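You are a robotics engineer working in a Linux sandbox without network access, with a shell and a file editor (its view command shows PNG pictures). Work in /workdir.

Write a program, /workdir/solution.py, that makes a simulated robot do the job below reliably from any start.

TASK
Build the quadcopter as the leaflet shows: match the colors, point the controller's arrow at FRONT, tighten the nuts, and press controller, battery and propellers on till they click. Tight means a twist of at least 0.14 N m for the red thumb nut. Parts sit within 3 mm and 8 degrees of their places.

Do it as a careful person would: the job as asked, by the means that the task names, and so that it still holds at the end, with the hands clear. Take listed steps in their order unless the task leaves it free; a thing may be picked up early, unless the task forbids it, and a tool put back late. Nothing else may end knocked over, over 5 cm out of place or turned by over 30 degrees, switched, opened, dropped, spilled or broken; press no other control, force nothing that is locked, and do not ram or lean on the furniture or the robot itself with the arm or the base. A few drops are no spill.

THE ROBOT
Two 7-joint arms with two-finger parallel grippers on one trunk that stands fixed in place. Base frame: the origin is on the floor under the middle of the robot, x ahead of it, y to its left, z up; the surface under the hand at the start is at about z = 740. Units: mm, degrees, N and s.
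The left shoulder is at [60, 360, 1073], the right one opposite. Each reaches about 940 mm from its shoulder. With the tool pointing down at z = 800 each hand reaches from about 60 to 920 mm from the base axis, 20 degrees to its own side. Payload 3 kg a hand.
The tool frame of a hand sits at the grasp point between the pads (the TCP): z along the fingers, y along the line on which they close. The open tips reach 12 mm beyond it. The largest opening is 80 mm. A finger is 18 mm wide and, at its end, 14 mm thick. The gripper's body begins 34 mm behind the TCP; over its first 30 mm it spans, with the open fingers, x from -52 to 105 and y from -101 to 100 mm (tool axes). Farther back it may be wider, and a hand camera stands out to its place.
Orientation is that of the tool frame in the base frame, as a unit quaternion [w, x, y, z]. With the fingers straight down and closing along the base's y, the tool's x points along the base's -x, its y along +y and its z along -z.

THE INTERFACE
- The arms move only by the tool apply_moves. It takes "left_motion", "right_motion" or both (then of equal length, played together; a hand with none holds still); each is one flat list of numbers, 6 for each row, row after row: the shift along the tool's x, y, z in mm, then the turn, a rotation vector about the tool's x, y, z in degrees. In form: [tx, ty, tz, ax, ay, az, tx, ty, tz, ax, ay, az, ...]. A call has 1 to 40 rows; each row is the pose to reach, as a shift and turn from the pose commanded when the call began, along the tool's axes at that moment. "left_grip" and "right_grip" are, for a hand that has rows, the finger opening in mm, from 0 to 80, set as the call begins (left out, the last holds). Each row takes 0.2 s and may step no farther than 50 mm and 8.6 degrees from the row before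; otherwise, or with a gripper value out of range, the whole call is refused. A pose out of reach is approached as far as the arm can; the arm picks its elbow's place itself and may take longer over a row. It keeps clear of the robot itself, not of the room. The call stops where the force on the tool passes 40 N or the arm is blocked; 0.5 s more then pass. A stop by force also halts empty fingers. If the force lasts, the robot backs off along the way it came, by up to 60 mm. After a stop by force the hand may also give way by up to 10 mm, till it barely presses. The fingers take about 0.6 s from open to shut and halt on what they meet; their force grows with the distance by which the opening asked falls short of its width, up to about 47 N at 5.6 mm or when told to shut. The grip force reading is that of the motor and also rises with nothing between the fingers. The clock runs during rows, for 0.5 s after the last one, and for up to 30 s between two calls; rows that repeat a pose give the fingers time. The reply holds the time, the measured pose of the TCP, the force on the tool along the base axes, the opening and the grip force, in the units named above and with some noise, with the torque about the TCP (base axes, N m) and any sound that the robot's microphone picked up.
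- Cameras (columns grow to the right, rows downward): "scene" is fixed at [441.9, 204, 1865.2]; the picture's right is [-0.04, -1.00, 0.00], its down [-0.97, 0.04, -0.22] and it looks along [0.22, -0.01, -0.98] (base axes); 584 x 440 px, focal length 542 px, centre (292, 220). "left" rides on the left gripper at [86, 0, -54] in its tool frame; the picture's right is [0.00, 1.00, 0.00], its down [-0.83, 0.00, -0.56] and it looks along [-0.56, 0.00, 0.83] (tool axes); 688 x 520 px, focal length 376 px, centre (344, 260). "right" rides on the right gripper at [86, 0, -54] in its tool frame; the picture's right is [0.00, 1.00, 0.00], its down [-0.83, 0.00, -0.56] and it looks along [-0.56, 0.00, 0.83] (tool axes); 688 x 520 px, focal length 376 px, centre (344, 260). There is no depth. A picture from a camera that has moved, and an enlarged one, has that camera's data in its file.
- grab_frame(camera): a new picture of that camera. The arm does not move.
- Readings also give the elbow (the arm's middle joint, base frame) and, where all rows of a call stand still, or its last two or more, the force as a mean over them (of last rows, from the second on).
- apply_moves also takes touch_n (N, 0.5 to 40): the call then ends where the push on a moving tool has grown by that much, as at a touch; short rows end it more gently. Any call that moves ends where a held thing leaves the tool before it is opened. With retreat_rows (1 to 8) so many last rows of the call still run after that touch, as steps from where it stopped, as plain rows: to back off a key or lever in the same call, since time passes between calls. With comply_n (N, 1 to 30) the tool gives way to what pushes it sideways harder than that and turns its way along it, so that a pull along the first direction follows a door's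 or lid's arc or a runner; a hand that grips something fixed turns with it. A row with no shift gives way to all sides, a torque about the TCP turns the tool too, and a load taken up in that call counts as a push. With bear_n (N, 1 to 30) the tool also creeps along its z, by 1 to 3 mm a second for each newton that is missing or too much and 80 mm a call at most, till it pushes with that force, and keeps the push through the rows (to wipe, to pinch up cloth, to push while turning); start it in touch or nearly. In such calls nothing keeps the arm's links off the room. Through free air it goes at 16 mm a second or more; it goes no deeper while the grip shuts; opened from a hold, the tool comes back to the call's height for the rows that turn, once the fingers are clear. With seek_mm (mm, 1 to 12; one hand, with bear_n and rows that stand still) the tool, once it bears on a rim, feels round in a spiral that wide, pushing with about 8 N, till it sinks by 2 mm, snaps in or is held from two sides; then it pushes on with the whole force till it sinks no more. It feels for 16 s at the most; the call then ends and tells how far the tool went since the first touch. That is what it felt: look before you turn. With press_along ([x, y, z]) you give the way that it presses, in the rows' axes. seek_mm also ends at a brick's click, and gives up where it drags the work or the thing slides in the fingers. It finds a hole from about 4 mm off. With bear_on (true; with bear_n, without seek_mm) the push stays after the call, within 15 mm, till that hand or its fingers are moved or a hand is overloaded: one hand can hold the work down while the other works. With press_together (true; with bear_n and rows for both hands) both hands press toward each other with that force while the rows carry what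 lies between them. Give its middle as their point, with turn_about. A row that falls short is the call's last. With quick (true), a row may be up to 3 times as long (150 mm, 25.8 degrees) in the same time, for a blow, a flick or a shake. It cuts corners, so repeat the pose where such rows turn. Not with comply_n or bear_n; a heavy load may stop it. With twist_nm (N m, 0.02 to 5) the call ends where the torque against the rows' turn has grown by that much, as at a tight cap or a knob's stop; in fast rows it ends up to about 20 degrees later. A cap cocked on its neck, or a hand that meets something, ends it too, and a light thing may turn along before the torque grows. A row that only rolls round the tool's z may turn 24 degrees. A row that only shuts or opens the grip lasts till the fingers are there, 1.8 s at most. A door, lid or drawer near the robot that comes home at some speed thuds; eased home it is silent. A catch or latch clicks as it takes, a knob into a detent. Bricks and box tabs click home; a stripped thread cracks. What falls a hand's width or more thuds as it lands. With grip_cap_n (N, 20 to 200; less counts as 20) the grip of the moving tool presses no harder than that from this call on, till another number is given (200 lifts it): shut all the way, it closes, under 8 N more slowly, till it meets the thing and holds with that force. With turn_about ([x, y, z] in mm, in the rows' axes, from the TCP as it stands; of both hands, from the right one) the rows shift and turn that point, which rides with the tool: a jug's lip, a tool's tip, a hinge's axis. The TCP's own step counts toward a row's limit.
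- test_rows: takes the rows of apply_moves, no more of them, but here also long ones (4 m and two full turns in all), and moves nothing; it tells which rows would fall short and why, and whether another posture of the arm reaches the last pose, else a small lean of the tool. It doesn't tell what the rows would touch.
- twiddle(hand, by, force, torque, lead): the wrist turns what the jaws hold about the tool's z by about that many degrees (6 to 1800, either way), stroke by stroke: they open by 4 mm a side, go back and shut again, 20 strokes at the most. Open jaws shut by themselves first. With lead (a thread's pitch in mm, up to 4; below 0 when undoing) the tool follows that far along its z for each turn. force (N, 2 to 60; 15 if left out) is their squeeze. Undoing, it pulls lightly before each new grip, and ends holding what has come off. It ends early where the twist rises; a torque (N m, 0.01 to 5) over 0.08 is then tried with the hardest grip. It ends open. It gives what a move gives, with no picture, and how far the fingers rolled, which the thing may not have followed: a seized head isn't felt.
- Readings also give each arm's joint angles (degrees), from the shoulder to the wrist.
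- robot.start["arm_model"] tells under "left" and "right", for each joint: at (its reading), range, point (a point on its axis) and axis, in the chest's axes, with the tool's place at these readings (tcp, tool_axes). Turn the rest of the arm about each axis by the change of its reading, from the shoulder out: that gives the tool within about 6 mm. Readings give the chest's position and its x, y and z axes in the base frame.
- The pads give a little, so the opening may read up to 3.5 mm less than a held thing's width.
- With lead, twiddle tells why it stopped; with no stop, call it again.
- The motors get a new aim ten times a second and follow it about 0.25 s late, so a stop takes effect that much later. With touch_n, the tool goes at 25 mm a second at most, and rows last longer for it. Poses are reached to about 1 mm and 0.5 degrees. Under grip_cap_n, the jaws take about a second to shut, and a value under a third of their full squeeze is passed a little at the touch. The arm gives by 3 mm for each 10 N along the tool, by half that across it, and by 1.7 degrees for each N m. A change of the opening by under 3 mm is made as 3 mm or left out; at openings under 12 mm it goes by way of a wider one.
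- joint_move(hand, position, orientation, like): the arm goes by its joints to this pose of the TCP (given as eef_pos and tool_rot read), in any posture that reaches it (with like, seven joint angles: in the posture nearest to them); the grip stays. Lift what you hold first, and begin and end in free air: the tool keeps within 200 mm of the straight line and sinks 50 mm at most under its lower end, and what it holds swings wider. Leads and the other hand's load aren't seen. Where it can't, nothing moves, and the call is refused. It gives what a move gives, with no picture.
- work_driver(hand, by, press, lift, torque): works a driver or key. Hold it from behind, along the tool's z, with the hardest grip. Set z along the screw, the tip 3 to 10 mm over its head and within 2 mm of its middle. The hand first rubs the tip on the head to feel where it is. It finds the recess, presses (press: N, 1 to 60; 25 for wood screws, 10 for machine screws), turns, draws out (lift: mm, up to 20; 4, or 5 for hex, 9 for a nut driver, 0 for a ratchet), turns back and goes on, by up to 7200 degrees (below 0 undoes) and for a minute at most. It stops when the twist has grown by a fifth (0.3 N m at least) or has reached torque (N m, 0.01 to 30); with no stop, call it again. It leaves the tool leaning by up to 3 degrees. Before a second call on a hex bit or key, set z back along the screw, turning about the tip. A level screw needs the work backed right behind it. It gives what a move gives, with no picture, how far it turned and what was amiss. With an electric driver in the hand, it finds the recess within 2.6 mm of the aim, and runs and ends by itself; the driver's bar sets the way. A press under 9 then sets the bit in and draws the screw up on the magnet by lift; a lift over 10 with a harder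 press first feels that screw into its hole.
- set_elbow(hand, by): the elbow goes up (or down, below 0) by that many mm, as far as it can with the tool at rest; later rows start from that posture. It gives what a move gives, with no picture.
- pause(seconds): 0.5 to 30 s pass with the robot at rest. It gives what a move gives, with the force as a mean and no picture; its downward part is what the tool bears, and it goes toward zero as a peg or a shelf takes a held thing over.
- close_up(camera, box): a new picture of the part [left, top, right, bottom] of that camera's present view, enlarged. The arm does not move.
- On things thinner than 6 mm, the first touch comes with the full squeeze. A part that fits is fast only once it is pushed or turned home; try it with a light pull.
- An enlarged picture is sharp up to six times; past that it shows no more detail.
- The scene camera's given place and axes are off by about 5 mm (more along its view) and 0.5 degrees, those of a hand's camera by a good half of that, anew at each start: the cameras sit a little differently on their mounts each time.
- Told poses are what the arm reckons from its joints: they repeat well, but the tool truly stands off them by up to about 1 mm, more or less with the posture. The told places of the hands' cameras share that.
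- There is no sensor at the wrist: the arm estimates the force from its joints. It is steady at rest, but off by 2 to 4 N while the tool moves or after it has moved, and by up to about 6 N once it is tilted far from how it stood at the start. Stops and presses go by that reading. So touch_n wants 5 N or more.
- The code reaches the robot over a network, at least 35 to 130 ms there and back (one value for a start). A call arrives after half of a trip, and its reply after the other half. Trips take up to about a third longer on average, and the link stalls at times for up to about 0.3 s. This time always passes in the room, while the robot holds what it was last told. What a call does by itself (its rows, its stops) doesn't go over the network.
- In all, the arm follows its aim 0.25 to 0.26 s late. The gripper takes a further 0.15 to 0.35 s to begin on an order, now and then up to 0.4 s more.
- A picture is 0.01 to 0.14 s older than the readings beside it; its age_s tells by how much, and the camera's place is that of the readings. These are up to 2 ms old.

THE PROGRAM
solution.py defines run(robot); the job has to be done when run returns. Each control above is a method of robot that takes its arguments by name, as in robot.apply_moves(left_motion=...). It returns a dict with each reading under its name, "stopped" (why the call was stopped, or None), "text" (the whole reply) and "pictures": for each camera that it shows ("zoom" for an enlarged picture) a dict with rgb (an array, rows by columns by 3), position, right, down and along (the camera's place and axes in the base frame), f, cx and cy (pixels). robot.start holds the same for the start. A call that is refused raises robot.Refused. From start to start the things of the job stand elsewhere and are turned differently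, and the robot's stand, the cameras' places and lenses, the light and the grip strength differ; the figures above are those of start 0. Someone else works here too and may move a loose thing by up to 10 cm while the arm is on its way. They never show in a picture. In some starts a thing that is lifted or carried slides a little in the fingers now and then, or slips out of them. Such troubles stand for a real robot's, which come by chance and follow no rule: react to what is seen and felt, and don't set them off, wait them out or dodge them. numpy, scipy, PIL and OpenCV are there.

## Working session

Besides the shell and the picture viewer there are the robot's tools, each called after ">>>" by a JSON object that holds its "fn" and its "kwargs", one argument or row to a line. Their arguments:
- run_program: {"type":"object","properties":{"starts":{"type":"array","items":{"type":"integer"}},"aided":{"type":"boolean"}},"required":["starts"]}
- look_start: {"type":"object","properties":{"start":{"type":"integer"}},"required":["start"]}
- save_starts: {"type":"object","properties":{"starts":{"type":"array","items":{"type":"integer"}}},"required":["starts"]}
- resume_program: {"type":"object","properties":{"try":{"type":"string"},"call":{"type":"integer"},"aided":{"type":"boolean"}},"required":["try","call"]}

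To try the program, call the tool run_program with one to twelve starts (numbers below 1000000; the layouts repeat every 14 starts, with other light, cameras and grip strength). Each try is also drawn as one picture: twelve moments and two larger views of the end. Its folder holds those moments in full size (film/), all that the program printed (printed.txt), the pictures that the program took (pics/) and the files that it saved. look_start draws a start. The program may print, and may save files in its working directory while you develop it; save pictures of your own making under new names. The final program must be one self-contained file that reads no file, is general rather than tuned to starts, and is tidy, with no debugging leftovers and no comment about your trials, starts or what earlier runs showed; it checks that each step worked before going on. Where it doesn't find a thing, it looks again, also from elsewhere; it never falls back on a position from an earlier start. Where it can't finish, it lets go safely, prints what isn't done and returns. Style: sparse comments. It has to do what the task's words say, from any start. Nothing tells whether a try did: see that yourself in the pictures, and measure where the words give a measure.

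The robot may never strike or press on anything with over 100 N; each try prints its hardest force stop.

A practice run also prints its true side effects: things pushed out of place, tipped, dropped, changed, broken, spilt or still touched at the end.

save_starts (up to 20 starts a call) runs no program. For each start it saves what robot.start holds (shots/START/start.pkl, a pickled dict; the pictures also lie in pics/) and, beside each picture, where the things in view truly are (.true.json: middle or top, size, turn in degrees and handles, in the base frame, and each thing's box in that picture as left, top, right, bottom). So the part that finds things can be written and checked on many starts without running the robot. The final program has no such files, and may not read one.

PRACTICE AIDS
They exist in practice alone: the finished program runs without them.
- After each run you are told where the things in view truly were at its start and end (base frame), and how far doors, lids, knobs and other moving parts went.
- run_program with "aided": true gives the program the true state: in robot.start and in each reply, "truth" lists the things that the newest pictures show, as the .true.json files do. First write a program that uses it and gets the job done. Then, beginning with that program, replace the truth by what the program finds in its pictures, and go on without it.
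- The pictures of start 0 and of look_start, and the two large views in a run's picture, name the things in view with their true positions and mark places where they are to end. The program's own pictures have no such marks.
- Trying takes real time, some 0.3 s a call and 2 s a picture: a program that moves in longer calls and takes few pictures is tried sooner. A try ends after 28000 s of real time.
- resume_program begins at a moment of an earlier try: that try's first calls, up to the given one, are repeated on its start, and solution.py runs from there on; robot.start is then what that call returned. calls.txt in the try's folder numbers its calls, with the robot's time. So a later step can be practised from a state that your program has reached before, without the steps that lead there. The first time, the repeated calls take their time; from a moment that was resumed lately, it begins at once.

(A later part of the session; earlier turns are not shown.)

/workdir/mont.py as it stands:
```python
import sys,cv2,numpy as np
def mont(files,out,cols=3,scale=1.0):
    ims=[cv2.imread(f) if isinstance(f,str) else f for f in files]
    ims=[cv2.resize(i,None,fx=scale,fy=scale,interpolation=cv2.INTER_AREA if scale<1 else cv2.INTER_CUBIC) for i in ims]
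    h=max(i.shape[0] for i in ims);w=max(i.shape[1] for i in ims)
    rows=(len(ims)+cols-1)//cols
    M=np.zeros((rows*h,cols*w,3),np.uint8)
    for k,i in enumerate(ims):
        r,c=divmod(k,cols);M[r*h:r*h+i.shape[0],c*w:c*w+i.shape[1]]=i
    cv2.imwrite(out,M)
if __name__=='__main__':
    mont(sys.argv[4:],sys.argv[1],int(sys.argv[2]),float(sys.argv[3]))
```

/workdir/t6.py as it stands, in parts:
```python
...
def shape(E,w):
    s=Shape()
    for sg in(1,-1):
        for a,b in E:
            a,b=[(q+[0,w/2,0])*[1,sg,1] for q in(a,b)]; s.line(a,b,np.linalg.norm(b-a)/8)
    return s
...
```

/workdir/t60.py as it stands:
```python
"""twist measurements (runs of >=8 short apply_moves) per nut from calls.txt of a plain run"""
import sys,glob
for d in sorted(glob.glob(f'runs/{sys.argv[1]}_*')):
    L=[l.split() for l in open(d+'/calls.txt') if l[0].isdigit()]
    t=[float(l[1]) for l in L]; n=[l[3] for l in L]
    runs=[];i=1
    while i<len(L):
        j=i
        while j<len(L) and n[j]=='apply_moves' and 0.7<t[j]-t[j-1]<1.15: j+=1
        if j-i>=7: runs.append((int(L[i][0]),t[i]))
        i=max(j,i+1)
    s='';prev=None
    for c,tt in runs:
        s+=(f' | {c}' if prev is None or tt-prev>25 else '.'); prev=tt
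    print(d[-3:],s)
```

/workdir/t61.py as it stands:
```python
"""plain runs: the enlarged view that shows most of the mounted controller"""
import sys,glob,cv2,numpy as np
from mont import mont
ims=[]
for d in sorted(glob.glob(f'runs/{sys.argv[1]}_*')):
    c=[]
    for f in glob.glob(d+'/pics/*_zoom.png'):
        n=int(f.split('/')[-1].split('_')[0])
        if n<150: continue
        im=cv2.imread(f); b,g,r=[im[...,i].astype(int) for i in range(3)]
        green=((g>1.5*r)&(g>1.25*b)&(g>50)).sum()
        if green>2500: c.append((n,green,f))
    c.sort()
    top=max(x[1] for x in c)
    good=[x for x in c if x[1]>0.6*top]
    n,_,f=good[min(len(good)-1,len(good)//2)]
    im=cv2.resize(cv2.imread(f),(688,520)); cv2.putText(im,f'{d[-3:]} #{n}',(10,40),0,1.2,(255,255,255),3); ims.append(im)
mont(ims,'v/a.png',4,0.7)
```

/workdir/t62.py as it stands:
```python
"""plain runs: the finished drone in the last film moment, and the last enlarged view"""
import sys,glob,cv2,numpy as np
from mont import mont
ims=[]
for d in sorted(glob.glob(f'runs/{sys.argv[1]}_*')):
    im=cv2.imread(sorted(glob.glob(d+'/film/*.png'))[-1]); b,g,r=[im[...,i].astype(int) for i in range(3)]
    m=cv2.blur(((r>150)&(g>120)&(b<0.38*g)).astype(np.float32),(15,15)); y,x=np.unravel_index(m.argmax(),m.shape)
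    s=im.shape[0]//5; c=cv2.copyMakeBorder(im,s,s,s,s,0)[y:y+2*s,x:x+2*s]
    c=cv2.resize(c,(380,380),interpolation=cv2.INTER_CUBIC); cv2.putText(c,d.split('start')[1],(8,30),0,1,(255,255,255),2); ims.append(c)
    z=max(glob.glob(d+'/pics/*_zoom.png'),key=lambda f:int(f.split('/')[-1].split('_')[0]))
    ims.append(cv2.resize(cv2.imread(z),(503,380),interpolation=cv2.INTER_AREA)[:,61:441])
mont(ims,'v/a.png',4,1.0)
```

>>> {"fn": "run_program", "kwargs": {
  "starts": [162,163,164,165,5001,20010,33333,70006,123457,900013],
  "aided": false
}}

```text
start 162: the program ran to its end; ended at 1965 s after 1265 calls; force stops 1, the hardest at 42 N; side effects: none; picture: runs/036_start162/film.png
truly, at the start (base frame, mm): quadcopter belly plate middle [818.0, 161.0, 773.0], turned -92.0 degrees; orange motor arm middle [723.0, 588.0, 760.0], turned 166.0 degrees; deck spacer middle [695.0, 537.0, 758.0], turned -90.0 degrees; blue motor arm middle [877.0, 563.0, 763.0], turned 101.0 degrees; deck spacer middle [721.0, 493.0, 758.0], turned 114.0 degrees; orange motor arm middle [847.0, 259.0, 760.0], turned 146.0 degrees; deck spacer middle [684.0, 419.0, 758.0], turned 110.0 degrees; blue motor arm middle [805.0, 450.0, 777.0], turned 5.0 degrees; deck spacer middle [663.0, 478.0, 758.0], turned 118.0 degrees; battery deck middle [698.0, -99.0, 754.0], turned -85.0 degrees; orange propeller middle [832.0, -139.0, 757.0], turned 5.0 degrees; red thumb nut middle [754.0, -245.0, 758.0], turned 46.0 degrees; blue propeller middle [827.0, -81.0, 757.0], turned 5.0 degrees; red thumb nut middle [740.0, -286.0, 758.0], turned -85.0 degrees; orange propeller middle [837.0, -196.0, 757.0], turned 5.0 degrees; red thumb nut middle [682.0, -241.0,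 758.0], turned -85.0 degrees
truly, at the end (base frame, mm): quadcopter belly plate middle [683.0, 84.0, 773.0], turned -92.0 degrees; orange motor arm middle [632.0, 137.0, 770.0], turned 134.0 degrees; deck spacer middle [650.0, 53.0, 782.0], turned 11.0 degrees; blue motor arm middle [629.0, 35.0, 770.0], turned -138.0 degrees; deck spacer middle [714.0, 51.0, 782.0], turned 150.0 degrees; orange motor arm middle [733.0, 30.0, 770.0], turned -48.0 degrees; deck spacer middle [716.0, 115.0, 782.0], turned 51.0 degrees; blue motor arm middle [736.0, 135.0, 770.0], turned 44.0 degrees; deck spacer middle [652.0, 117.0, 782.0], turned -144.0 degrees; battery deck middle [684.0, 84.0, 798.0], turned -92.0 degrees; orange propeller middle [603.0, 166.0, 799.0], turned -45.0 degrees; red thumb nut middle [716.0, 115.0, 805.0], turned 140.0 degrees; blue propeller middle [766.0, 163.0, 799.0], turned -136.0 degrees; red thumb nut middle [652.0, 117.0, 805.0], turned 159.0 degrees; orange propeller middle [761.0, -1.0, 799.0], turned -48.0 degrees; red thumb nut middle [714.0, 51.0, 805.0], turned 170.0 degrees
Trouble: the spacer slipped out of the fingers
Trouble: the deck slipped out of the fingers
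The quadcopter is built.

start 163: the program ran to its end; ended at 2046 s after 1312 calls; force stops 0; side effects: none; picture: runs/036_start163/film.png
truly, at the start (base frame, mm): quadcopter belly plate middle [732.0, 44.0, 773.0], turned 5.0 degrees; orange motor arm middle [867.0, 373.0, 764.0], turned -175.0 degrees; deck spacer middle [876.0, 438.0, 746.0], turned -1.0 degrees; blue motor arm middle [818.0, 314.0, 777.0], turned 0.0 degrees; deck spacer middle [685.0, 285.0, 758.0], turned 137.0 degrees; orange motor arm middle [921.0, 180.0, 753.0], turned -82.0 degrees; deck spacer middle [787.0, 428.0, 750.0], turned 87.0 degrees; blue motor arm middle [690.0, 400.0, 768.0], turned 176.0 degrees; deck spacer middle [660.0, 353.0, 758.0], turned -90.0 degrees; battery deck middle [679.0, -252.0, 754.0], turned -94.0 degrees; orange propeller middle [805.0, -311.0, 757.0], turned -4.0 degrees; red thumb nut middle [696.0, -393.0, 758.0], turned -94.0 degrees; blue propeller middle [809.0, -253.0, 757.0], turned -4.0 degrees; red thumb nut middle [704.0, -459.0, 758.0], turned 28.0 degrees; orange propeller middle [801.0, -369.0, 757.0], turned -4.0 degrees; red thumb nut middle [642.0, -390.0, 758.0], turned -94.0 degrees
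truly, at the end (base frame, mm): quadcopter belly plate middle [696.0, -1.0, 773.0], turned -96.0 degrees; orange motor arm middle [743.0, -57.0, 770.0], turned -49.0 degrees; deck spacer middle [724.0, -36.0, 782.0], turned -117.0 degrees; blue motor arm middle [639.0, -47.0, 770.0], turned -141.0 degrees; deck spacer middle [668.0, 35.0, 782.0], turned 168.0 degrees; orange motor arm middle [650.0, 56.0, 770.0], turned 129.0 degrees; deck spacer middle [661.0, -29.0, 782.0], turned 24.0 degrees; blue motor arm middle [753.0, 45.0, 770.0], turned 38.0 degrees; deck spacer middle [731.0, 27.0, 782.0], turned -81.0 degrees; battery deck middle [696.0, 0.0, 798.0], turned 84.0 degrees; orange propeller middle [771.0, -89.0, 799.0], turned -49.0 degrees; red thumb nut middle [660.0, -29.0, 805.0], turned 64.0 degrees; blue propeller middle [607.0, -73.0, 799.0], turned 39.0 degrees; red thumb nut middle [731.0, 27.0, 805.0], turned -67.0 degrees; orange propeller middle [624.0, 89.0, 799.0], turned -50.0 degrees; red thumb nut middle [724.0, -36.0, 805.0], turned -114.0 degrees
The quadcopter is built.

start 164: the program ran to its end; ended at 1827 s after 1182 calls; force stops 0; side effects: none; picture: runs/036_start164/film.png
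truly, at the start (base frame, mm): quadcopter belly plate middle [745.0, -13.0, 773.0], turned -58.0 degrees; orange motor arm middle [741.0, 419.0, 763.0], turned 69.0 degrees; deck spacer middle [870.0, 443.0, 750.0], turned -178.0 degrees; blue motor arm middle [789.0, 263.0, 777.0], turned 78.0 degrees; deck spacer middle [866.0, 345.0, 758.0], turned 150.0 degrees; orange motor arm middle [800.0, 99.0, 753.0], turned 21.0 degrees; deck spacer middle [729.0, 312.0, 758.0], turned 113.0 degrees; blue motor arm middle [630.0, 223.0, 759.0], turned -13.0 degrees; deck spacer middle [685.0, 385.0, 758.0], turned -44.0 degrees; battery deck middle [655.0, -233.0, 754.0], turned 127.0 degrees; orange propeller middle [826.0, -283.0, 757.0], turned 5.0 degrees; red thumb nut middle [730.0, -381.0, 758.0], turned -85.0 degrees; blue propeller middle [821.0, -226.0, 757.0], turned 5.0 degrees; red thumb nut middle [752.0, -421.0, 758.0], turned 76.0 degrees; orange propeller middle [831.0, -341.0, 757.0], turned 5.0 degrees; red thumb nut middle [676.0, -386.0, 758.0], turned -85.0 degrees
truly, at the end (base frame, mm): quadcopter belly plate middle [695.0, -18.0, 773.0], turned -95.0 degrees; orange motor arm middle [646.0, 38.0, 770.0], turned 133.0 degrees; deck spacer middle [660.0, -47.0, 782.0], turned 12.0 degrees; blue motor arm middle [751.0, 29.0, 770.0], turned 40.0 degrees; deck spacer middle [723.0, -53.0, 782.0], turned 56.0 degrees; orange motor arm middle [742.0, -74.0, 770.0], turned -50.0 degrees; deck spacer middle [665.0, 17.0, 782.0], turned -170.0 degrees; blue motor arm middle [638.0, -65.0, 770.0], turned -141.0 degrees; deck spacer middle [729.0, 12.0, 782.0], turned -120.0 degrees; battery deck middle [694.0, -17.0, 798.0], turned 85.0 degrees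; orange propeller middle [769.0, -105.0, 799.0], turned -50.0 degrees; red thumb nut middle [666.0, 17.0, 805.0], turned -47.0 degrees; blue propeller middle [783.0, 56.0, 799.0], turned 40.0 degrees; red thumb nut middle [660.0, -47.0, 805.0], turned 132.0 degrees; orange propeller middle [618.0, 69.0, 799.0], turned -46.0 degrees; red thumb nut middle [724.0, -52.0, 805.0], turned -16.0 degrees
The quadcopter is built.

start 165: the program ran to its end; ended at 1993 s after 1246 calls; force stops 0; side effects: none; picture: runs/036_start165/film.png
truly, at the start (base frame, mm): quadcopter belly plate middle [736.0, 9.0, 773.0], turned -72.0 degrees; orange motor arm middle [828.0, 499.0, 758.0], turned -99.0 degrees; deck spacer middle [680.0, 464.0, 758.0], turned 112.0 degrees; blue motor arm middle [856.0, 373.0, 766.0], turned -167.0 degrees; deck spacer middle [741.0, 498.0, 750.0], turned 150.0 degrees; orange motor arm middle [815.0, 147.0, 760.0], turned 98.0 degrees; deck spacer middle [728.0, 419.0, 758.0], turned 113.0 degrees; blue motor arm middle [818.0, 306.0, 777.0], turned 0.0 degrees; deck spacer middle [660.0, 365.0, 758.0], turned 19.0 degrees; battery deck middle [683.0, -206.0, 754.0], turned -88.0 degrees; orange propeller middle [815.0, -253.0, 757.0], turned 2.0 degrees; red thumb nut middle [714.0, -346.0, 758.0], turned -88.0 degrees; blue propeller middle [813.0, -195.0, 757.0], turned 2.0 degrees; red thumb nut middle [715.0, -395.0, 758.0], turned -88.0 degrees; orange propeller middle [817.0, -311.0, 757.0], turned 2.0 degrees; red thumb nut middle [660.0, -347.0, 758.0], turned -88.0 degrees
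truly, at the end (base frame, mm): quadcopter belly plate middle [691.0, -1.0, 773.0], turned -96.0 degrees; orange motor arm middle [736.0, -59.0, 770.0], turned -54.0 degrees; deck spacer middle [720.0, -36.0, 782.0], turned -61.0 degrees; blue motor arm middle [635.0, -47.0, 770.0], turned -141.0 degrees; deck spacer middle [663.0, 35.0, 782.0], turned -4.0 degrees; orange motor arm middle [644.0, 55.0, 770.0], turned 131.0 degrees; deck spacer middle [656.0, -29.0, 782.0], turned -114.0 degrees; blue motor arm middle [750.0, 44.0, 770.0], turned 36.0 degrees; deck spacer middle [726.0, 27.0, 782.0], turned 35.0 degrees; battery deck middle [691.0, 0.0, 798.0], turned -96.0 degrees; orange propeller middle [761.0, -92.0, 799.0], turned 126.0 degrees; red thumb nut middle [663.0, 35.0, 805.0], turned 28.0 degrees; blue propeller middle [602.0, -73.0, 799.0], turned -141.0 degrees; red thumb nut middle [656.0, -29.0, 805.0], turned -140.0 degrees; orange propeller middle [617.0, 86.0, 799.0], turned 132.0 degrees; red thumb nut middle [720.0, -36.0, 805.0], turned -52.0 degrees
Trouble: the controller is not in the fingers as it should be
Trouble: the battery slipped out of the fingers
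The quadcopter is built.

start 5001: the program ran to its end; ended at 1685 s after 1108 calls; force stops 0; side effects: none; picture: runs/036_start5001/film.png
truly, at the start (base frame, mm): quadcopter belly plate middle [746.0, 103.0, 773.0], turned -179.0 degrees; orange motor arm middle [827.0, 509.0, 763.0], turned 99.0 degrees; deck spacer middle [646.0, 413.0, 758.0], turned 88.0 degrees; blue motor arm middle [768.0, 414.0, 777.0], turned 0.0 degrees; deck spacer middle [687.0, 387.0, 758.0], turned -33.0 degrees; orange motor arm middle [854.0, 268.0, 760.0], turned -127.0 degrees; deck spacer middle [671.0, 529.0, 750.0], turned 78.0 degrees; blue motor arm middle [768.0, 356.0, 777.0], turned 0.0 degrees; deck spacer middle [613.0, 485.0, 758.0], turned -33.0 degrees; battery deck middle [635.0, -160.0, 754.0], turned -88.0 degrees; orange propeller middle [767.0, -207.0, 757.0], turned 2.0 degrees; red thumb nut middle [665.0, -299.0, 758.0], turned -88.0 degrees; blue propeller middle [765.0, -149.0, 757.0], turned 2.0 degrees; red thumb nut middle [667.0, -349.0, 758.0], turned -88.0 degrees; orange propeller middle [768.0, -265.0, 757.0], turned 2.0 degrees; red thumb nut middle [611.0, -301.0, 758.0], turned -88.0 degrees
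truly, at the end (base frame, mm): quadcopter belly plate middle [636.0, 22.0, 773.0], turned -95.0 degrees; orange motor arm middle [587.0, 78.0, 770.0], turned 132.0 degrees; deck spacer middle [601.0, -7.0, 782.0], turned 32.0 degrees; blue motor arm middle [692.0, 71.0, 770.0], turned 41.0 degrees; deck spacer middle [671.0, 52.0, 782.0], turned -30.0 degrees; orange motor arm middle [683.0, -33.0, 770.0], turned -49.0 degrees; deck spacer middle [607.0, 57.0, 782.0], turned -88.0 degrees; blue motor arm middle [580.0, -25.0, 770.0], turned -139.0 degrees; battery deck middle [636.0, 22.0, 798.0], turned 85.0 degrees; orange propeller middle [710.0, -65.0, 799.0], turned 130.0 degrees; red thumb nut middle [665.0, -12.0, 805.0], turned 18.0 degrees; blue propeller middle [724.0, 98.0, 799.0], turned -139.0 degrees; red thumb nut middle [601.0, -6.0, 805.0], turned -8.0 degrees; orange propeller middle [559.0, 108.0, 799.0], turned -47.0 degrees; red thumb nut middle [607.0, 57.0, 805.0], turned 63.0 degrees; blue propeller middle [549.0, -53.0, 799.0], turned -138.0 degrees
The quadcopter is built.

start 20010: the program ran to its end; ended at 1760 s after 1142 calls; force stops 1, the hardest at 46 N; side effects: none; picture: runs/036_start20010/film.png
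truly, at the start (base frame, mm): quadcopter belly plate middle [694.0, 144.0, 773.0], turned 141.0 degrees; orange motor arm middle [761.0, 465.0, 777.0], turned -2.0 degrees; deck spacer middle [696.0, 540.0, 750.0], turned -30.0 degrees; blue motor arm middle [638.0, 357.0, 768.0], turned 178.0 degrees; deck spacer middle [799.0, 551.0, 750.0], turned 160.0 degrees; orange motor arm middle [867.0, 343.0, 760.0], turned 109.0 degrees; deck spacer middle [833.0, 546.0, 750.0], turned -75.0 degrees; blue motor arm middle [579.0, 518.0, 758.0], turned -73.0 degrees; deck spacer middle [675.0, 466.0, 758.0], turned 58.0 degrees; battery deck middle [653.0, -159.0, 754.0], turned -87.0 degrees; orange propeller middle [785.0, -203.0, 757.0], turned 3.0 degrees; red thumb nut middle [686.0, -297.0, 758.0], turned -87.0 degrees; blue propeller middle [782.0, -145.0, 757.0], turned 3.0 degrees; red thumb nut middle [704.0, -343.0, 758.0], turned 24.0 degrees; orange propeller middle [788.0, -261.0, 757.0], turned 3.0 degrees; red thumb nut middle [632.0, -300.0, 758.0], turned -87.0 degrees
truly, at the end (base frame, mm): quadcopter belly plate middle [644.0, 14.0, 773.0], turned -94.0 degrees; orange motor arm middle [692.0, -42.0, 770.0], turned -50.0 degrees; deck spacer middle [679.0, 43.0, 782.0], turned -51.0 degrees; blue motor arm middle [700.0, 63.0, 770.0], turned 42.0 degrees; deck spacer middle [610.0, -16.0, 782.0], turned -148.0 degrees; orange motor arm middle [595.0, 68.0, 770.0], turned 133.0 degrees; blue motor arm middle [588.0, -33.0, 770.0], turned -141.0 degrees; deck spacer middle [615.0, 48.0, 782.0], turned 125.0 degrees; battery deck middle [644.0, 14.0, 798.0], turned 85.0 degrees; orange propeller middle [566.0, 99.0, 799.0], turned -46.0 degrees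; red thumb nut middle [610.0, -16.0, 805.0], turned 40.0 degrees; blue propeller middle [731.0, 91.0, 799.0], turned -137.0 degrees; red thumb nut middle [674.0, -21.0, 805.0], turned 87.0 degrees; orange propeller middle [719.0, -74.0, 799.0], turned -50.0 degrees; red thumb nut middle [615.0, 48.0, 805.0], turned -50.0 degrees; blue propeller middle [555.0, -59.0, 799.0], turned -142.0 degrees
The quadcopter is built.

start 33333: the program ran to its end; ended at 1807 s after 1181 calls; force stops 0; side effects: none; picture: runs/036_start33333/film.png
truly, at the start (base frame, mm): quadcopter belly plate middle [747.0, 77.0, 773.0], turned -87.0 degrees; orange motor arm middle [815.0, 457.0, 768.0], turned -87.0 degrees; deck spacer middle [681.0, 467.0, 758.0], turned -60.0 degrees; blue motor arm middle [738.0, 560.0, 760.0], turned -7.0 degrees; deck spacer middle [676.0, 342.0, 758.0], turned -158.0 degrees; orange motor arm middle [840.0, 233.0, 756.0], turned 77.0 degrees; deck spacer middle [627.0, 544.0, 750.0], turned -58.0 degrees; blue motor arm middle [768.0, 356.0, 777.0], turned 0.0 degrees; deck spacer middle [616.0, 368.0, 758.0], turned -117.0 degrees; battery deck middle [628.0, -144.0, 754.0], turned -93.0 degrees; orange propeller middle [756.0, -201.0, 757.0], turned -3.0 degrees; red thumb nut middle [648.0, -285.0, 758.0], turned -93.0 degrees; blue propeller middle [758.0, -143.0, 757.0], turned -3.0 degrees; red thumb nut middle [645.0, -335.0, 758.0], turned -93.0 degrees; orange propeller middle [753.0, -258.0, 757.0], turned -3.0 degrees; red thumb nut middle [594.0, -282.0, 758.0], turned -93.0 degrees
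truly, at the end (base frame, mm): quadcopter belly plate middle [643.0, 11.0, 773.0], turned -93.0 degrees; orange motor arm middle [691.0, -45.0, 770.0], turned -49.0 degrees; deck spacer middle [613.0, 44.0, 782.0], turned -25.0 degrees; blue motor arm middle [699.0, 59.0, 770.0], turned 40.0 degrees; deck spacer middle [677.0, 41.0, 782.0], turned 146.0 degrees; orange motor arm middle [593.0, 64.0, 770.0], turned 134.0 degrees; deck spacer middle [609.0, -19.0, 782.0], turned -99.0 degrees; blue motor arm middle [588.0, -37.0, 770.0], turned -140.0 degrees; battery deck middle [643.0, 11.0, 798.0], turned 87.0 degrees; orange propeller middle [564.0, 94.0, 799.0], turned 134.0 degrees; red thumb nut middle [609.0, -19.0, 805.0], turned 47.0 degrees; blue propeller middle [731.0, 86.0, 799.0], turned -140.0 degrees; red thumb nut middle [673.0, -23.0, 805.0], turned 30.0 degrees; orange propeller middle [718.0, -76.0, 799.0], turned 131.0 degrees; red thumb nut middle [613.0, 45.0, 805.0], turned -4.0 degrees; blue propeller middle [556.0, -64.0, 799.0], turned -140.0 degrees
The quadcopter is built.

start 70006: the program ran to its end; ended at 1875 s after 1245 calls; force stops 0; side effects: none; picture: runs/036_start70006/film.png
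truly, at the start (base frame, mm): quadcopter belly plate middle [713.0, 95.0, 773.0], turned 4.0 degrees; orange motor arm middle [716.0, 574.0, 775.0], turned 108.0 degrees; deck spacer middle [614.0, 507.0, 758.0], turned 179.0 degrees; blue motor arm middle [774.0, 600.0, 758.0], turned -99.0 degrees; deck spacer middle [609.0, 443.0, 758.0], turned -25.0 degrees; orange motor arm middle [750.0, 224.0, 753.0], turned 165.0 degrees; deck spacer middle [844.0, 474.0, 758.0], turned 51.0 degrees; blue motor arm middle [768.0, 406.0, 777.0], turned 0.0 degrees; deck spacer middle [641.0, 592.0, 750.0], turned -76.0 degrees; battery deck middle [638.0, -106.0, 754.0], turned -81.0 degrees; orange propeller middle [774.0, -136.0, 757.0], turned 9.0 degrees; red thumb nut middle [685.0, -240.0, 758.0], turned -81.0 degrees; blue propeller middle [765.0, -79.0, 757.0], turned 9.0 degrees; red thumb nut middle [690.0, -306.0, 758.0], turned -21.0 degrees; orange propeller middle [783.0, -193.0, 757.0], turned 9.0 degrees; red thumb nut middle [632.0, -248.0, 758.0], turned -81.0 degrees
truly, at the end (base frame, mm): quadcopter belly plate middle [638.0, 85.0, 773.0], turned -95.0 degrees; orange motor arm middle [686.0, 29.0, 770.0], turned -48.0 degrees; blue motor arm middle [694.0, 133.0, 770.0], turned 41.0 degrees; deck spacer middle [603.0, 56.0, 782.0], turned -49.0 degrees; orange motor arm middle [590.0, 140.0, 770.0], turned 132.0 degrees; deck spacer middle [667.0, 50.0, 782.0], turned -153.0 degrees; blue motor arm middle [582.0, 37.0, 770.0], turned -138.0 degrees; deck spacer middle [673.0, 114.0, 782.0], turned -136.0 degrees; battery deck middle [638.0, 85.0, 798.0], turned 84.0 degrees; orange propeller middle [713.0, -2.0, 799.0], turned 131.0 degrees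; red thumb nut middle [603.0, 56.0, 805.0], turned 130.0 degrees; blue propeller middle [726.0, 160.0, 799.0], turned -139.0 degrees; red thumb nut middle [667.0, 50.0, 805.0], turned 126.0 degrees; orange propeller middle [562.0, 170.0, 799.0], turned -47.0 degrees; red thumb nut middle [673.0, 114.0, 805.0], turned -120.0 degrees; blue propeller middle [551.0, 9.0, 799.0], turned -138.0 degrees
The quadcopter is built.

start 123457: the program ran to its end; ended at 1612 s after 1070 calls; force stops 1, the hardest at 40 N; side effects: none; picture: runs/036_start123457/film.png
truly, at the start (base frame, mm): quadcopter belly plate middle [694.0, -29.0, 773.0], turned -175.0 degrees; orange motor arm middle [772.0, 366.0, 777.0], turned -1.0 degrees; deck spacer middle [777.0, 443.0, 750.0], turned -151.0 degrees; blue motor arm middle [771.0, 308.0, 777.0], turned -1.0 degrees; deck spacer middle [611.0, 340.0, 758.0], turned 122.0 degrees; orange motor arm middle [739.0, 155.0, 768.0], turned 0.0 degrees; deck spacer middle [651.0, 364.0, 758.0], turned -108.0 degrees; blue motor arm middle [770.0, 250.0, 777.0], turned -1.0 degrees; deck spacer middle [759.0, 407.0, 758.0], turned 125.0 degrees; battery deck middle [646.0, -265.0, 754.0], turned -87.0 degrees; orange propeller middle [778.0, -309.0, 757.0], turned 3.0 degrees; red thumb nut middle [679.0, -403.0, 758.0], turned -87.0 degrees; blue propeller middle [775.0, -251.0, 757.0], turned 3.0 degrees; red thumb nut middle [680.0, -443.0, 758.0], turned -162.0 degrees; orange propeller middle [781.0, -367.0, 757.0], turned 3.0 degrees; red thumb nut middle [625.0, -406.0, 758.0], turned -87.0 degrees
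truly, at the end (base frame, mm): quadcopter belly plate middle [631.0, 2.0, 773.0], turned -97.0 degrees; orange motor arm middle [677.0, -55.0, 770.0], turned -50.0 degrees; deck spacer middle [595.0, -26.0, 782.0], turned -17.0 degrees; blue motor arm middle [688.0, 49.0, 770.0], turned 41.0 degrees; orange motor arm middle [585.0, 59.0, 770.0], turned 130.0 degrees; deck spacer middle [667.0, 30.0, 782.0], turned 174.0 degrees; blue motor arm middle [573.0, -43.0, 770.0], turned -142.0 degrees; deck spacer middle [603.0, 38.0, 782.0], turned -150.0 degrees; battery deck middle [631.0, 2.0, 798.0], turned 83.0 degrees; orange propeller middle [704.0, -86.0, 799.0], turned 131.0 degrees; red thumb nut middle [603.0, 38.0, 805.0], turned 78.0 degrees; blue propeller middle [720.0, 76.0, 799.0], turned -138.0 degrees; red thumb nut middle [667.0, 30.0, 805.0], turned -88.0 degrees; orange propeller middle [558.0, 91.0, 799.0], turned 130.0 degrees; red thumb nut middle [659.0, -34.0, 805.0], turned 160.0 degrees; blue propeller middle [541.0, -68.0, 800.0], turned 38.0 degrees
The quadcopter is built.

start 900013: the program ran to its end; ended at 2484 s after 1644 calls; force stops 0; side effects: none; picture: runs/036_start900013/film.png
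truly, at the start (base frame, mm): quadcopter belly plate middle [732.0, 44.0, 773.0], turned 5.0 degrees; orange motor arm middle [867.0, 373.0, 764.0], turned -175.0 degrees; deck spacer middle [876.0, 438.0, 746.0], turned -1.0 degrees; blue motor arm middle [818.0, 314.0, 777.0], turned 0.0 degrees; deck spacer middle [685.0, 285.0, 758.0], turned 137.0 degrees; orange motor arm middle [921.0, 180.0, 753.0], turned -82.0 degrees; deck spacer middle [787.0, 428.0, 750.0], turned 87.0 degrees; blue motor arm middle [690.0, 400.0, 768.0], turned 176.0 degrees; deck spacer middle [660.0, 353.0, 758.0], turned -90.0 degrees; battery deck middle [679.0, -252.0, 754.0], turned -94.0 degrees; orange propeller middle [805.0, -311.0, 757.0], turned -4.0 degrees; red thumb nut middle [696.0, -393.0, 758.0], turned -94.0 degrees; blue propeller middle [809.0, -253.0, 757.0], turned -4.0 degrees; red thumb nut middle [704.0, -459.0, 758.0], turned 28.0 degrees; orange propeller middle [801.0, -369.0, 757.0], turned -4.0 degrees; red thumb nut middle [642.0, -390.0, 758.0], turned -94.0 degrees
truly, at the end (base frame, mm): quadcopter belly plate middle [695.0, 1.0, 773.0], turned -94.0 degrees; orange motor arm middle [744.0, -53.0, 770.0], turned -47.0 degrees; blue motor arm middle [640.0, -47.0, 770.0], turned -137.0 degrees; deck spacer middle [665.0, 36.0, 782.0], turned 169.0 degrees; orange motor arm middle [647.0, 57.0, 770.0], turned 130.0 degrees; deck spacer middle [660.0, -28.0, 782.0], turned 15.0 degrees; blue motor arm middle [751.0, 48.0, 770.0], turned 39.0 degrees; deck spacer middle [729.0, 31.0, 782.0], turned 174.0 degrees; battery deck middle [695.0, 1.0, 798.0], turned 86.0 degrees; orange propeller middle [772.0, -83.0, 799.0], turned -47.0 degrees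; red thumb nut middle [729.0, 31.0, 805.0], turned 150.0 degrees; blue propeller middle [610.0, -76.0, 799.0], turned 42.0 degrees; red thumb nut middle [665.0, 36.0, 805.0], turned -92.0 degrees; orange propeller middle [621.0, 89.0, 799.0], turned -49.0 degrees; red thumb nut middle [724.0, -33.0, 805.0], turned -157.0 degrees; blue propeller middle [784.0, 74.0, 799.0], turned 39.0 degrees
Trouble: no spacer was found
Trouble: a nut has not come tight
Trouble: the blue propeller slipped out of the fingers
The quadcopter is built.
```

```bash
cd /workdir; sed -i "s/{d\[-3:\]} #/{d.split(\"start\")[1]} #/" t61.py && python3 t61.py 036 && cp v/a.png v/b.png && python3 t62.py 036 && python3 t60.py 036
```

```text
457  | 520 | 562.. | 660.. | 772. | 817 | 860.
162  | 748 | 802 | 920 | 960. | 1043
163  | 702 | 743. | 782 | 823.. | 881 | 922 | 1033.
164  | 649 | 694. | 751 | 793. | 835 | 876. | 924 | 966.
165  | 626 | 669. | 716 | 759... | 825 | 870. | 915 | 959.
010  | 693. | 744 | 788. | 831 | 874. | 913
333  | 701 | 730 | 775 | 870 | 912 | 953
001  | 672 | 701 | 748. | 790 | 875 | 918
006  | 724... | 801 | 844. | 887 | 932. | 970 | 1011.
013  | 807. | 847 | 890... | 958 | 999.. | 1056 | 1108............
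```

View /workdir/v/b.png

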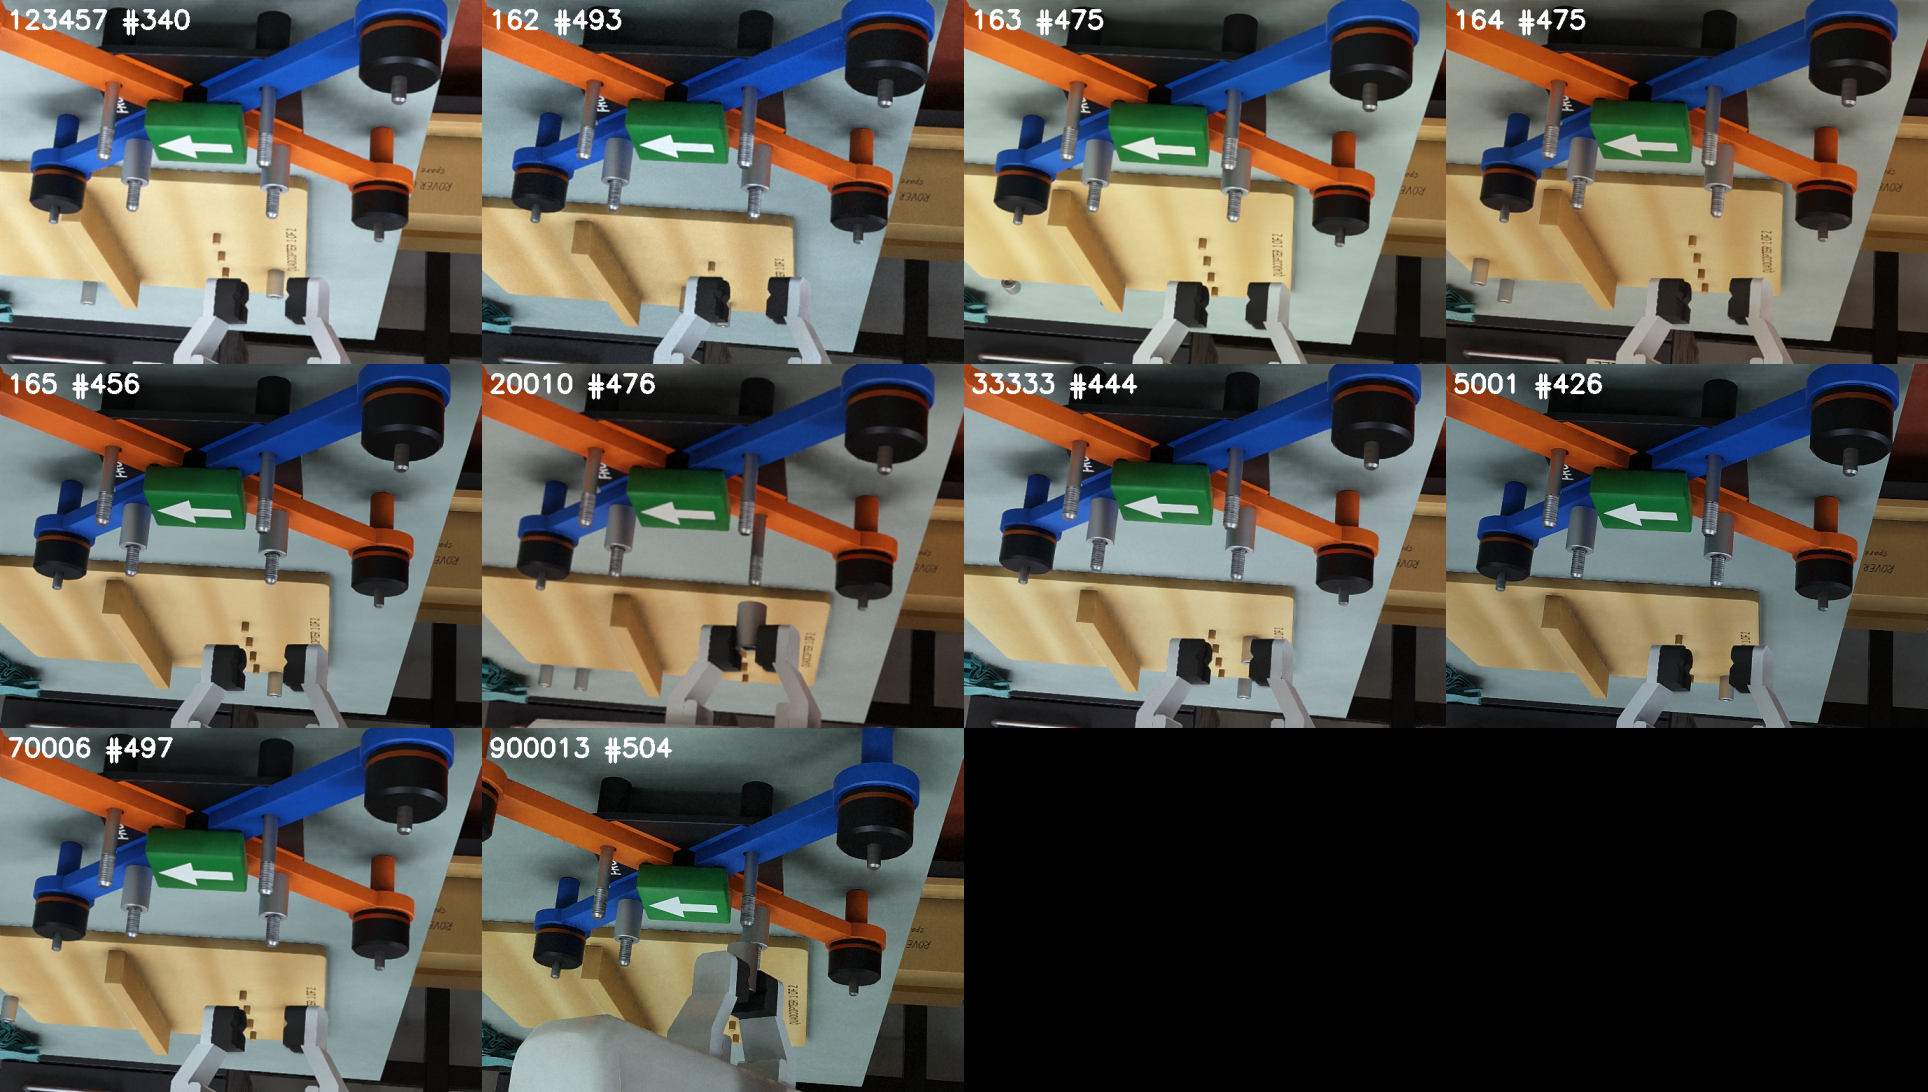

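View /workdir/v/a.png

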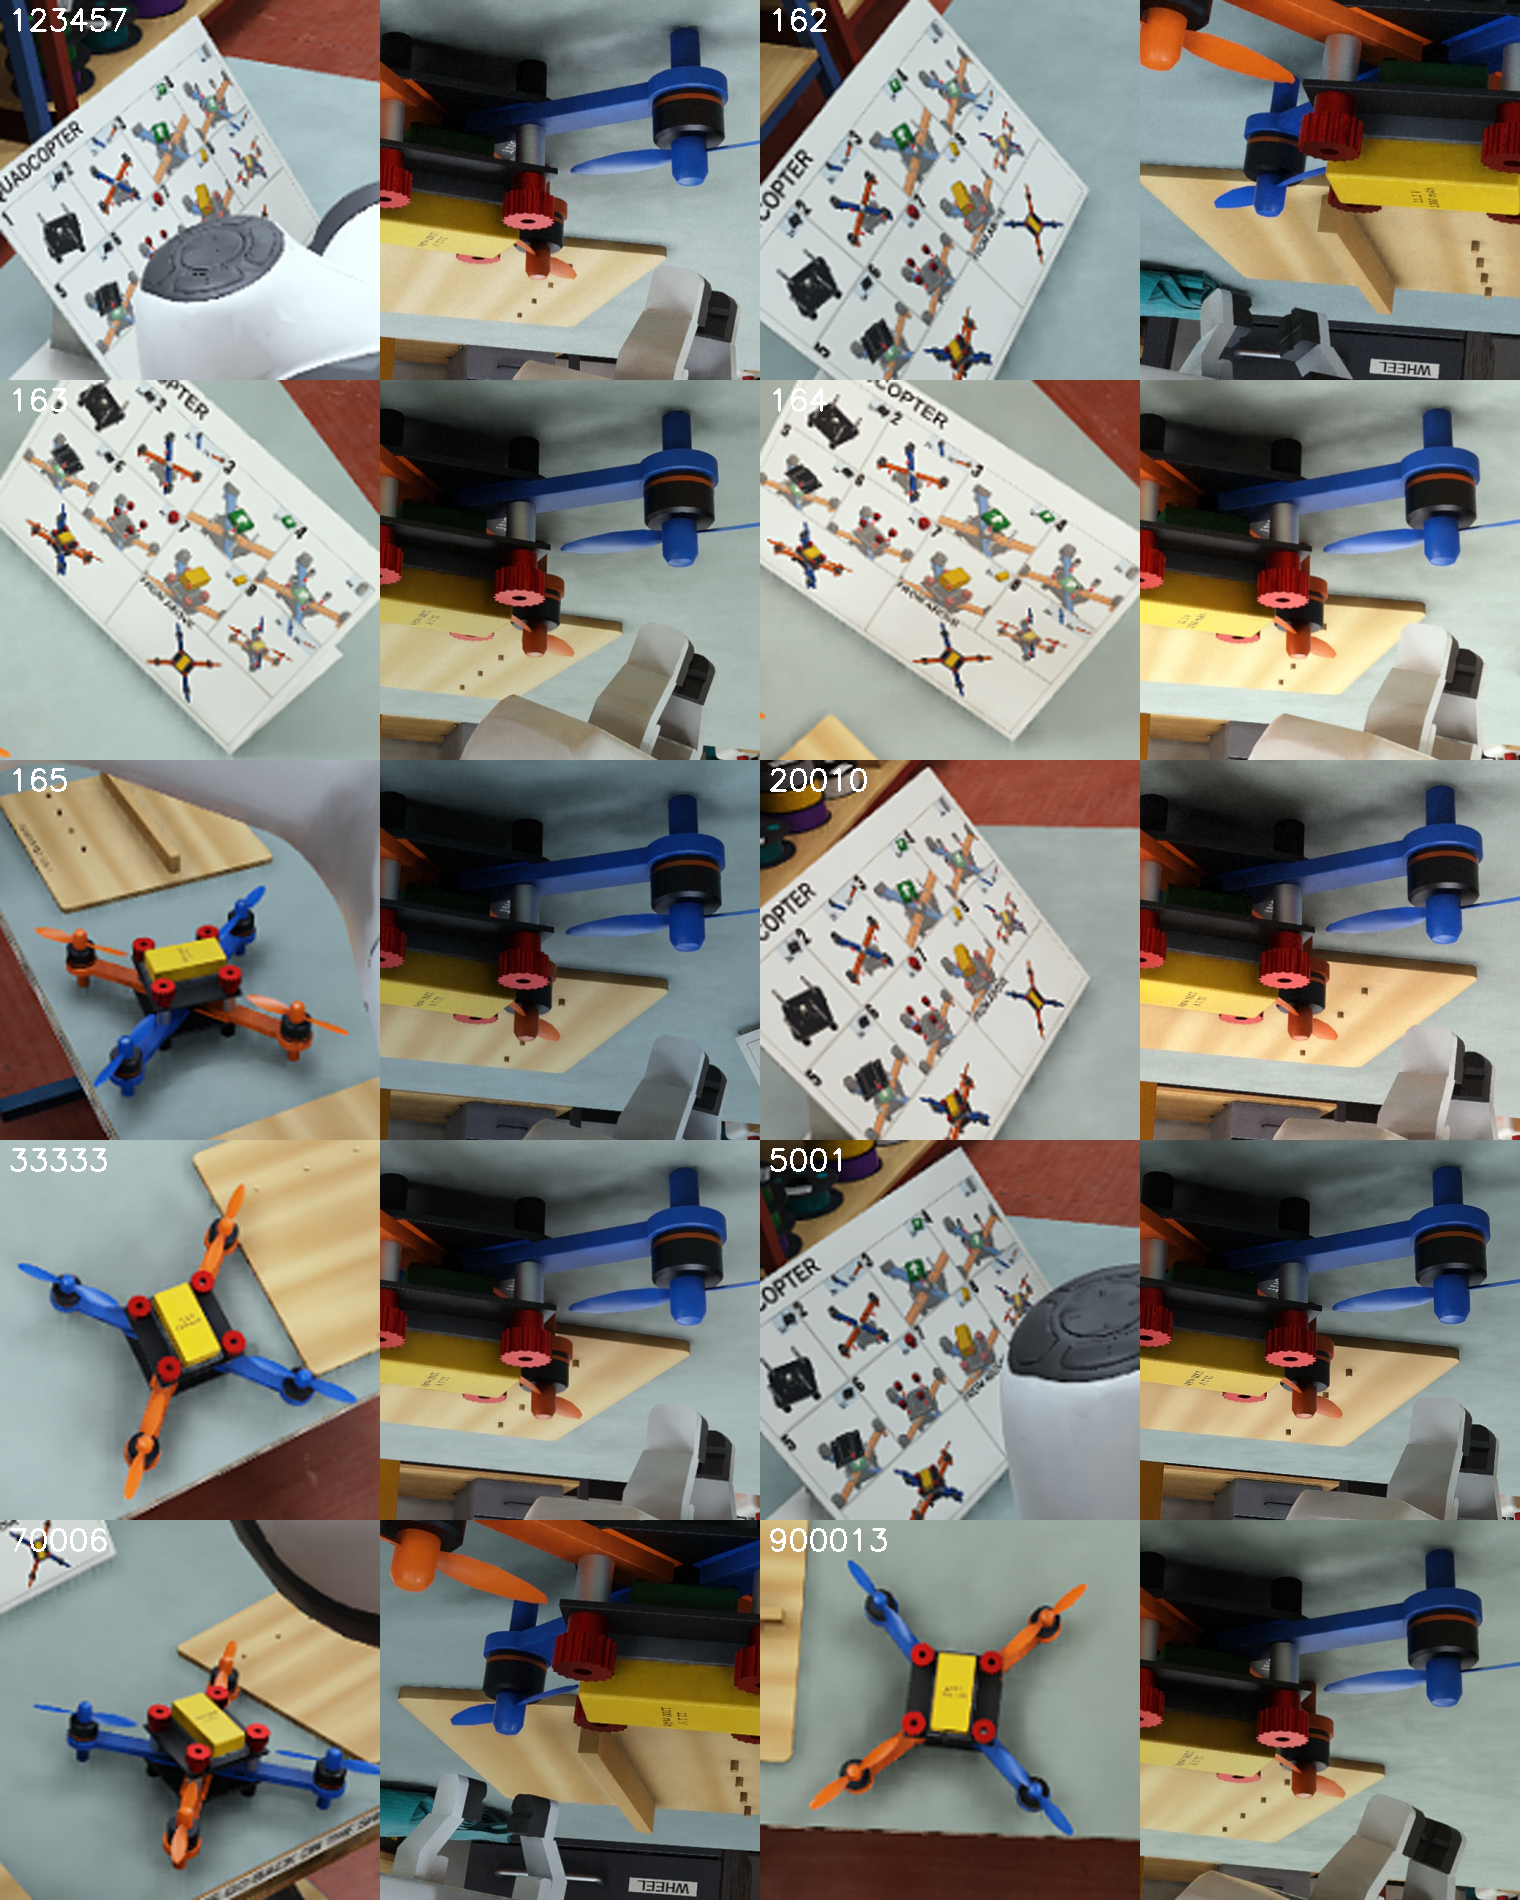

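```bash
cd /workdir && python3 - <<'E'
import glob,cv2
from mont import mont
ims=[]
for d in ['036_start123457','036_start162','036_start163','036_start164','036_start20010','036_start5001','033_start155']:
    im=cv2.imread(sorted(glob.glob(f'runs/{d}/film/*.png'))[-1]); cv2.putText(im,d.split('start')[1],(8,30),0,1,(255,255,255),2); ims.append(im)
mont(ims,'v/a.png',3,1.0)
ims=[]
for d in ['036_start123457','036_start20010','036_start163','033_start159']:
    z=max(glob.glob(f'runs/{d}/pics/*_zoom.png'),key=lambda f:int(f.split('/')[-1].split('_')[0]))
    im=cv2.imread(z); h,w=im.shape[:2]; c=cv2.resize(im[int(.12*h):int(.58*h),int(.58*w):int(.9*w)],None,fx=2,fy=2,interpolation=cv2.INTER_CUBIC)
    cv2.putText(c,d.split('start')[1],(8,30),0,1,(255,255,255),2); ims.append(c)
mont(ims,'v/b.png',4,1.0)
E
tail -22 runs/036_start123457/calls.txt | tr '\n' ';'; echo; tail -22 runs/036_start20010/calls.txt | tr '\n' ';'
```

```text
1049 1580.6 s grab_frame;1050 1580.7 s close_up;1051 1582.5 s apply_moves;1052 1583.5 s apply_moves;1053 1584.9 s apply_moves;1054 1586.0 s apply_moves;1055 1588.2 s apply_moves;1056 1590.4 s apply_moves;1057 1592.5 s apply_moves;1058 1594.1 s apply_moves;1059 1595.3 s apply_moves;1060 1595.4 s grab_frame;1061 1595.5 s close_up;1062 1597.4 s pause;1063 1598.4 s pause;1064 1599.6 s apply_moves;1065 1601.2 s apply_moves;1066 1601.3 s test_rows;1067 1605.6 s apply_moves;1068 1605.8 s test_rows;1069 1611.0 s apply_moves;1070 1612.0 s pause;
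1121 1730.1 s apply_moves;1122 1730.2 s grab_frame;1123 1730.3 s close_up;1124 1731.9 s apply_moves;1125 1732.9 s apply_moves;1126 1734.2 s apply_moves;1127 1735.4 s apply_moves;1128 1737.5 s apply_moves;1129 1739.7 s apply_moves;1130 1741.7 s apply_moves;1131 1743.3 s apply_moves;1132 1744.5 s apply_moves;1133 1744.5 s grab_frame;1134 1744.6 s close_up;1135 1746.4 s pause;1136 1747.4 s pause;1137 1748.4 s apply_moves;1138 1750.0 s apply_moves;1139 1750.1 s test_rows;1140 1754.3 s apply_moves;1141 1754.4 s test_rows;1142 1759.8 s apply_moves;
```

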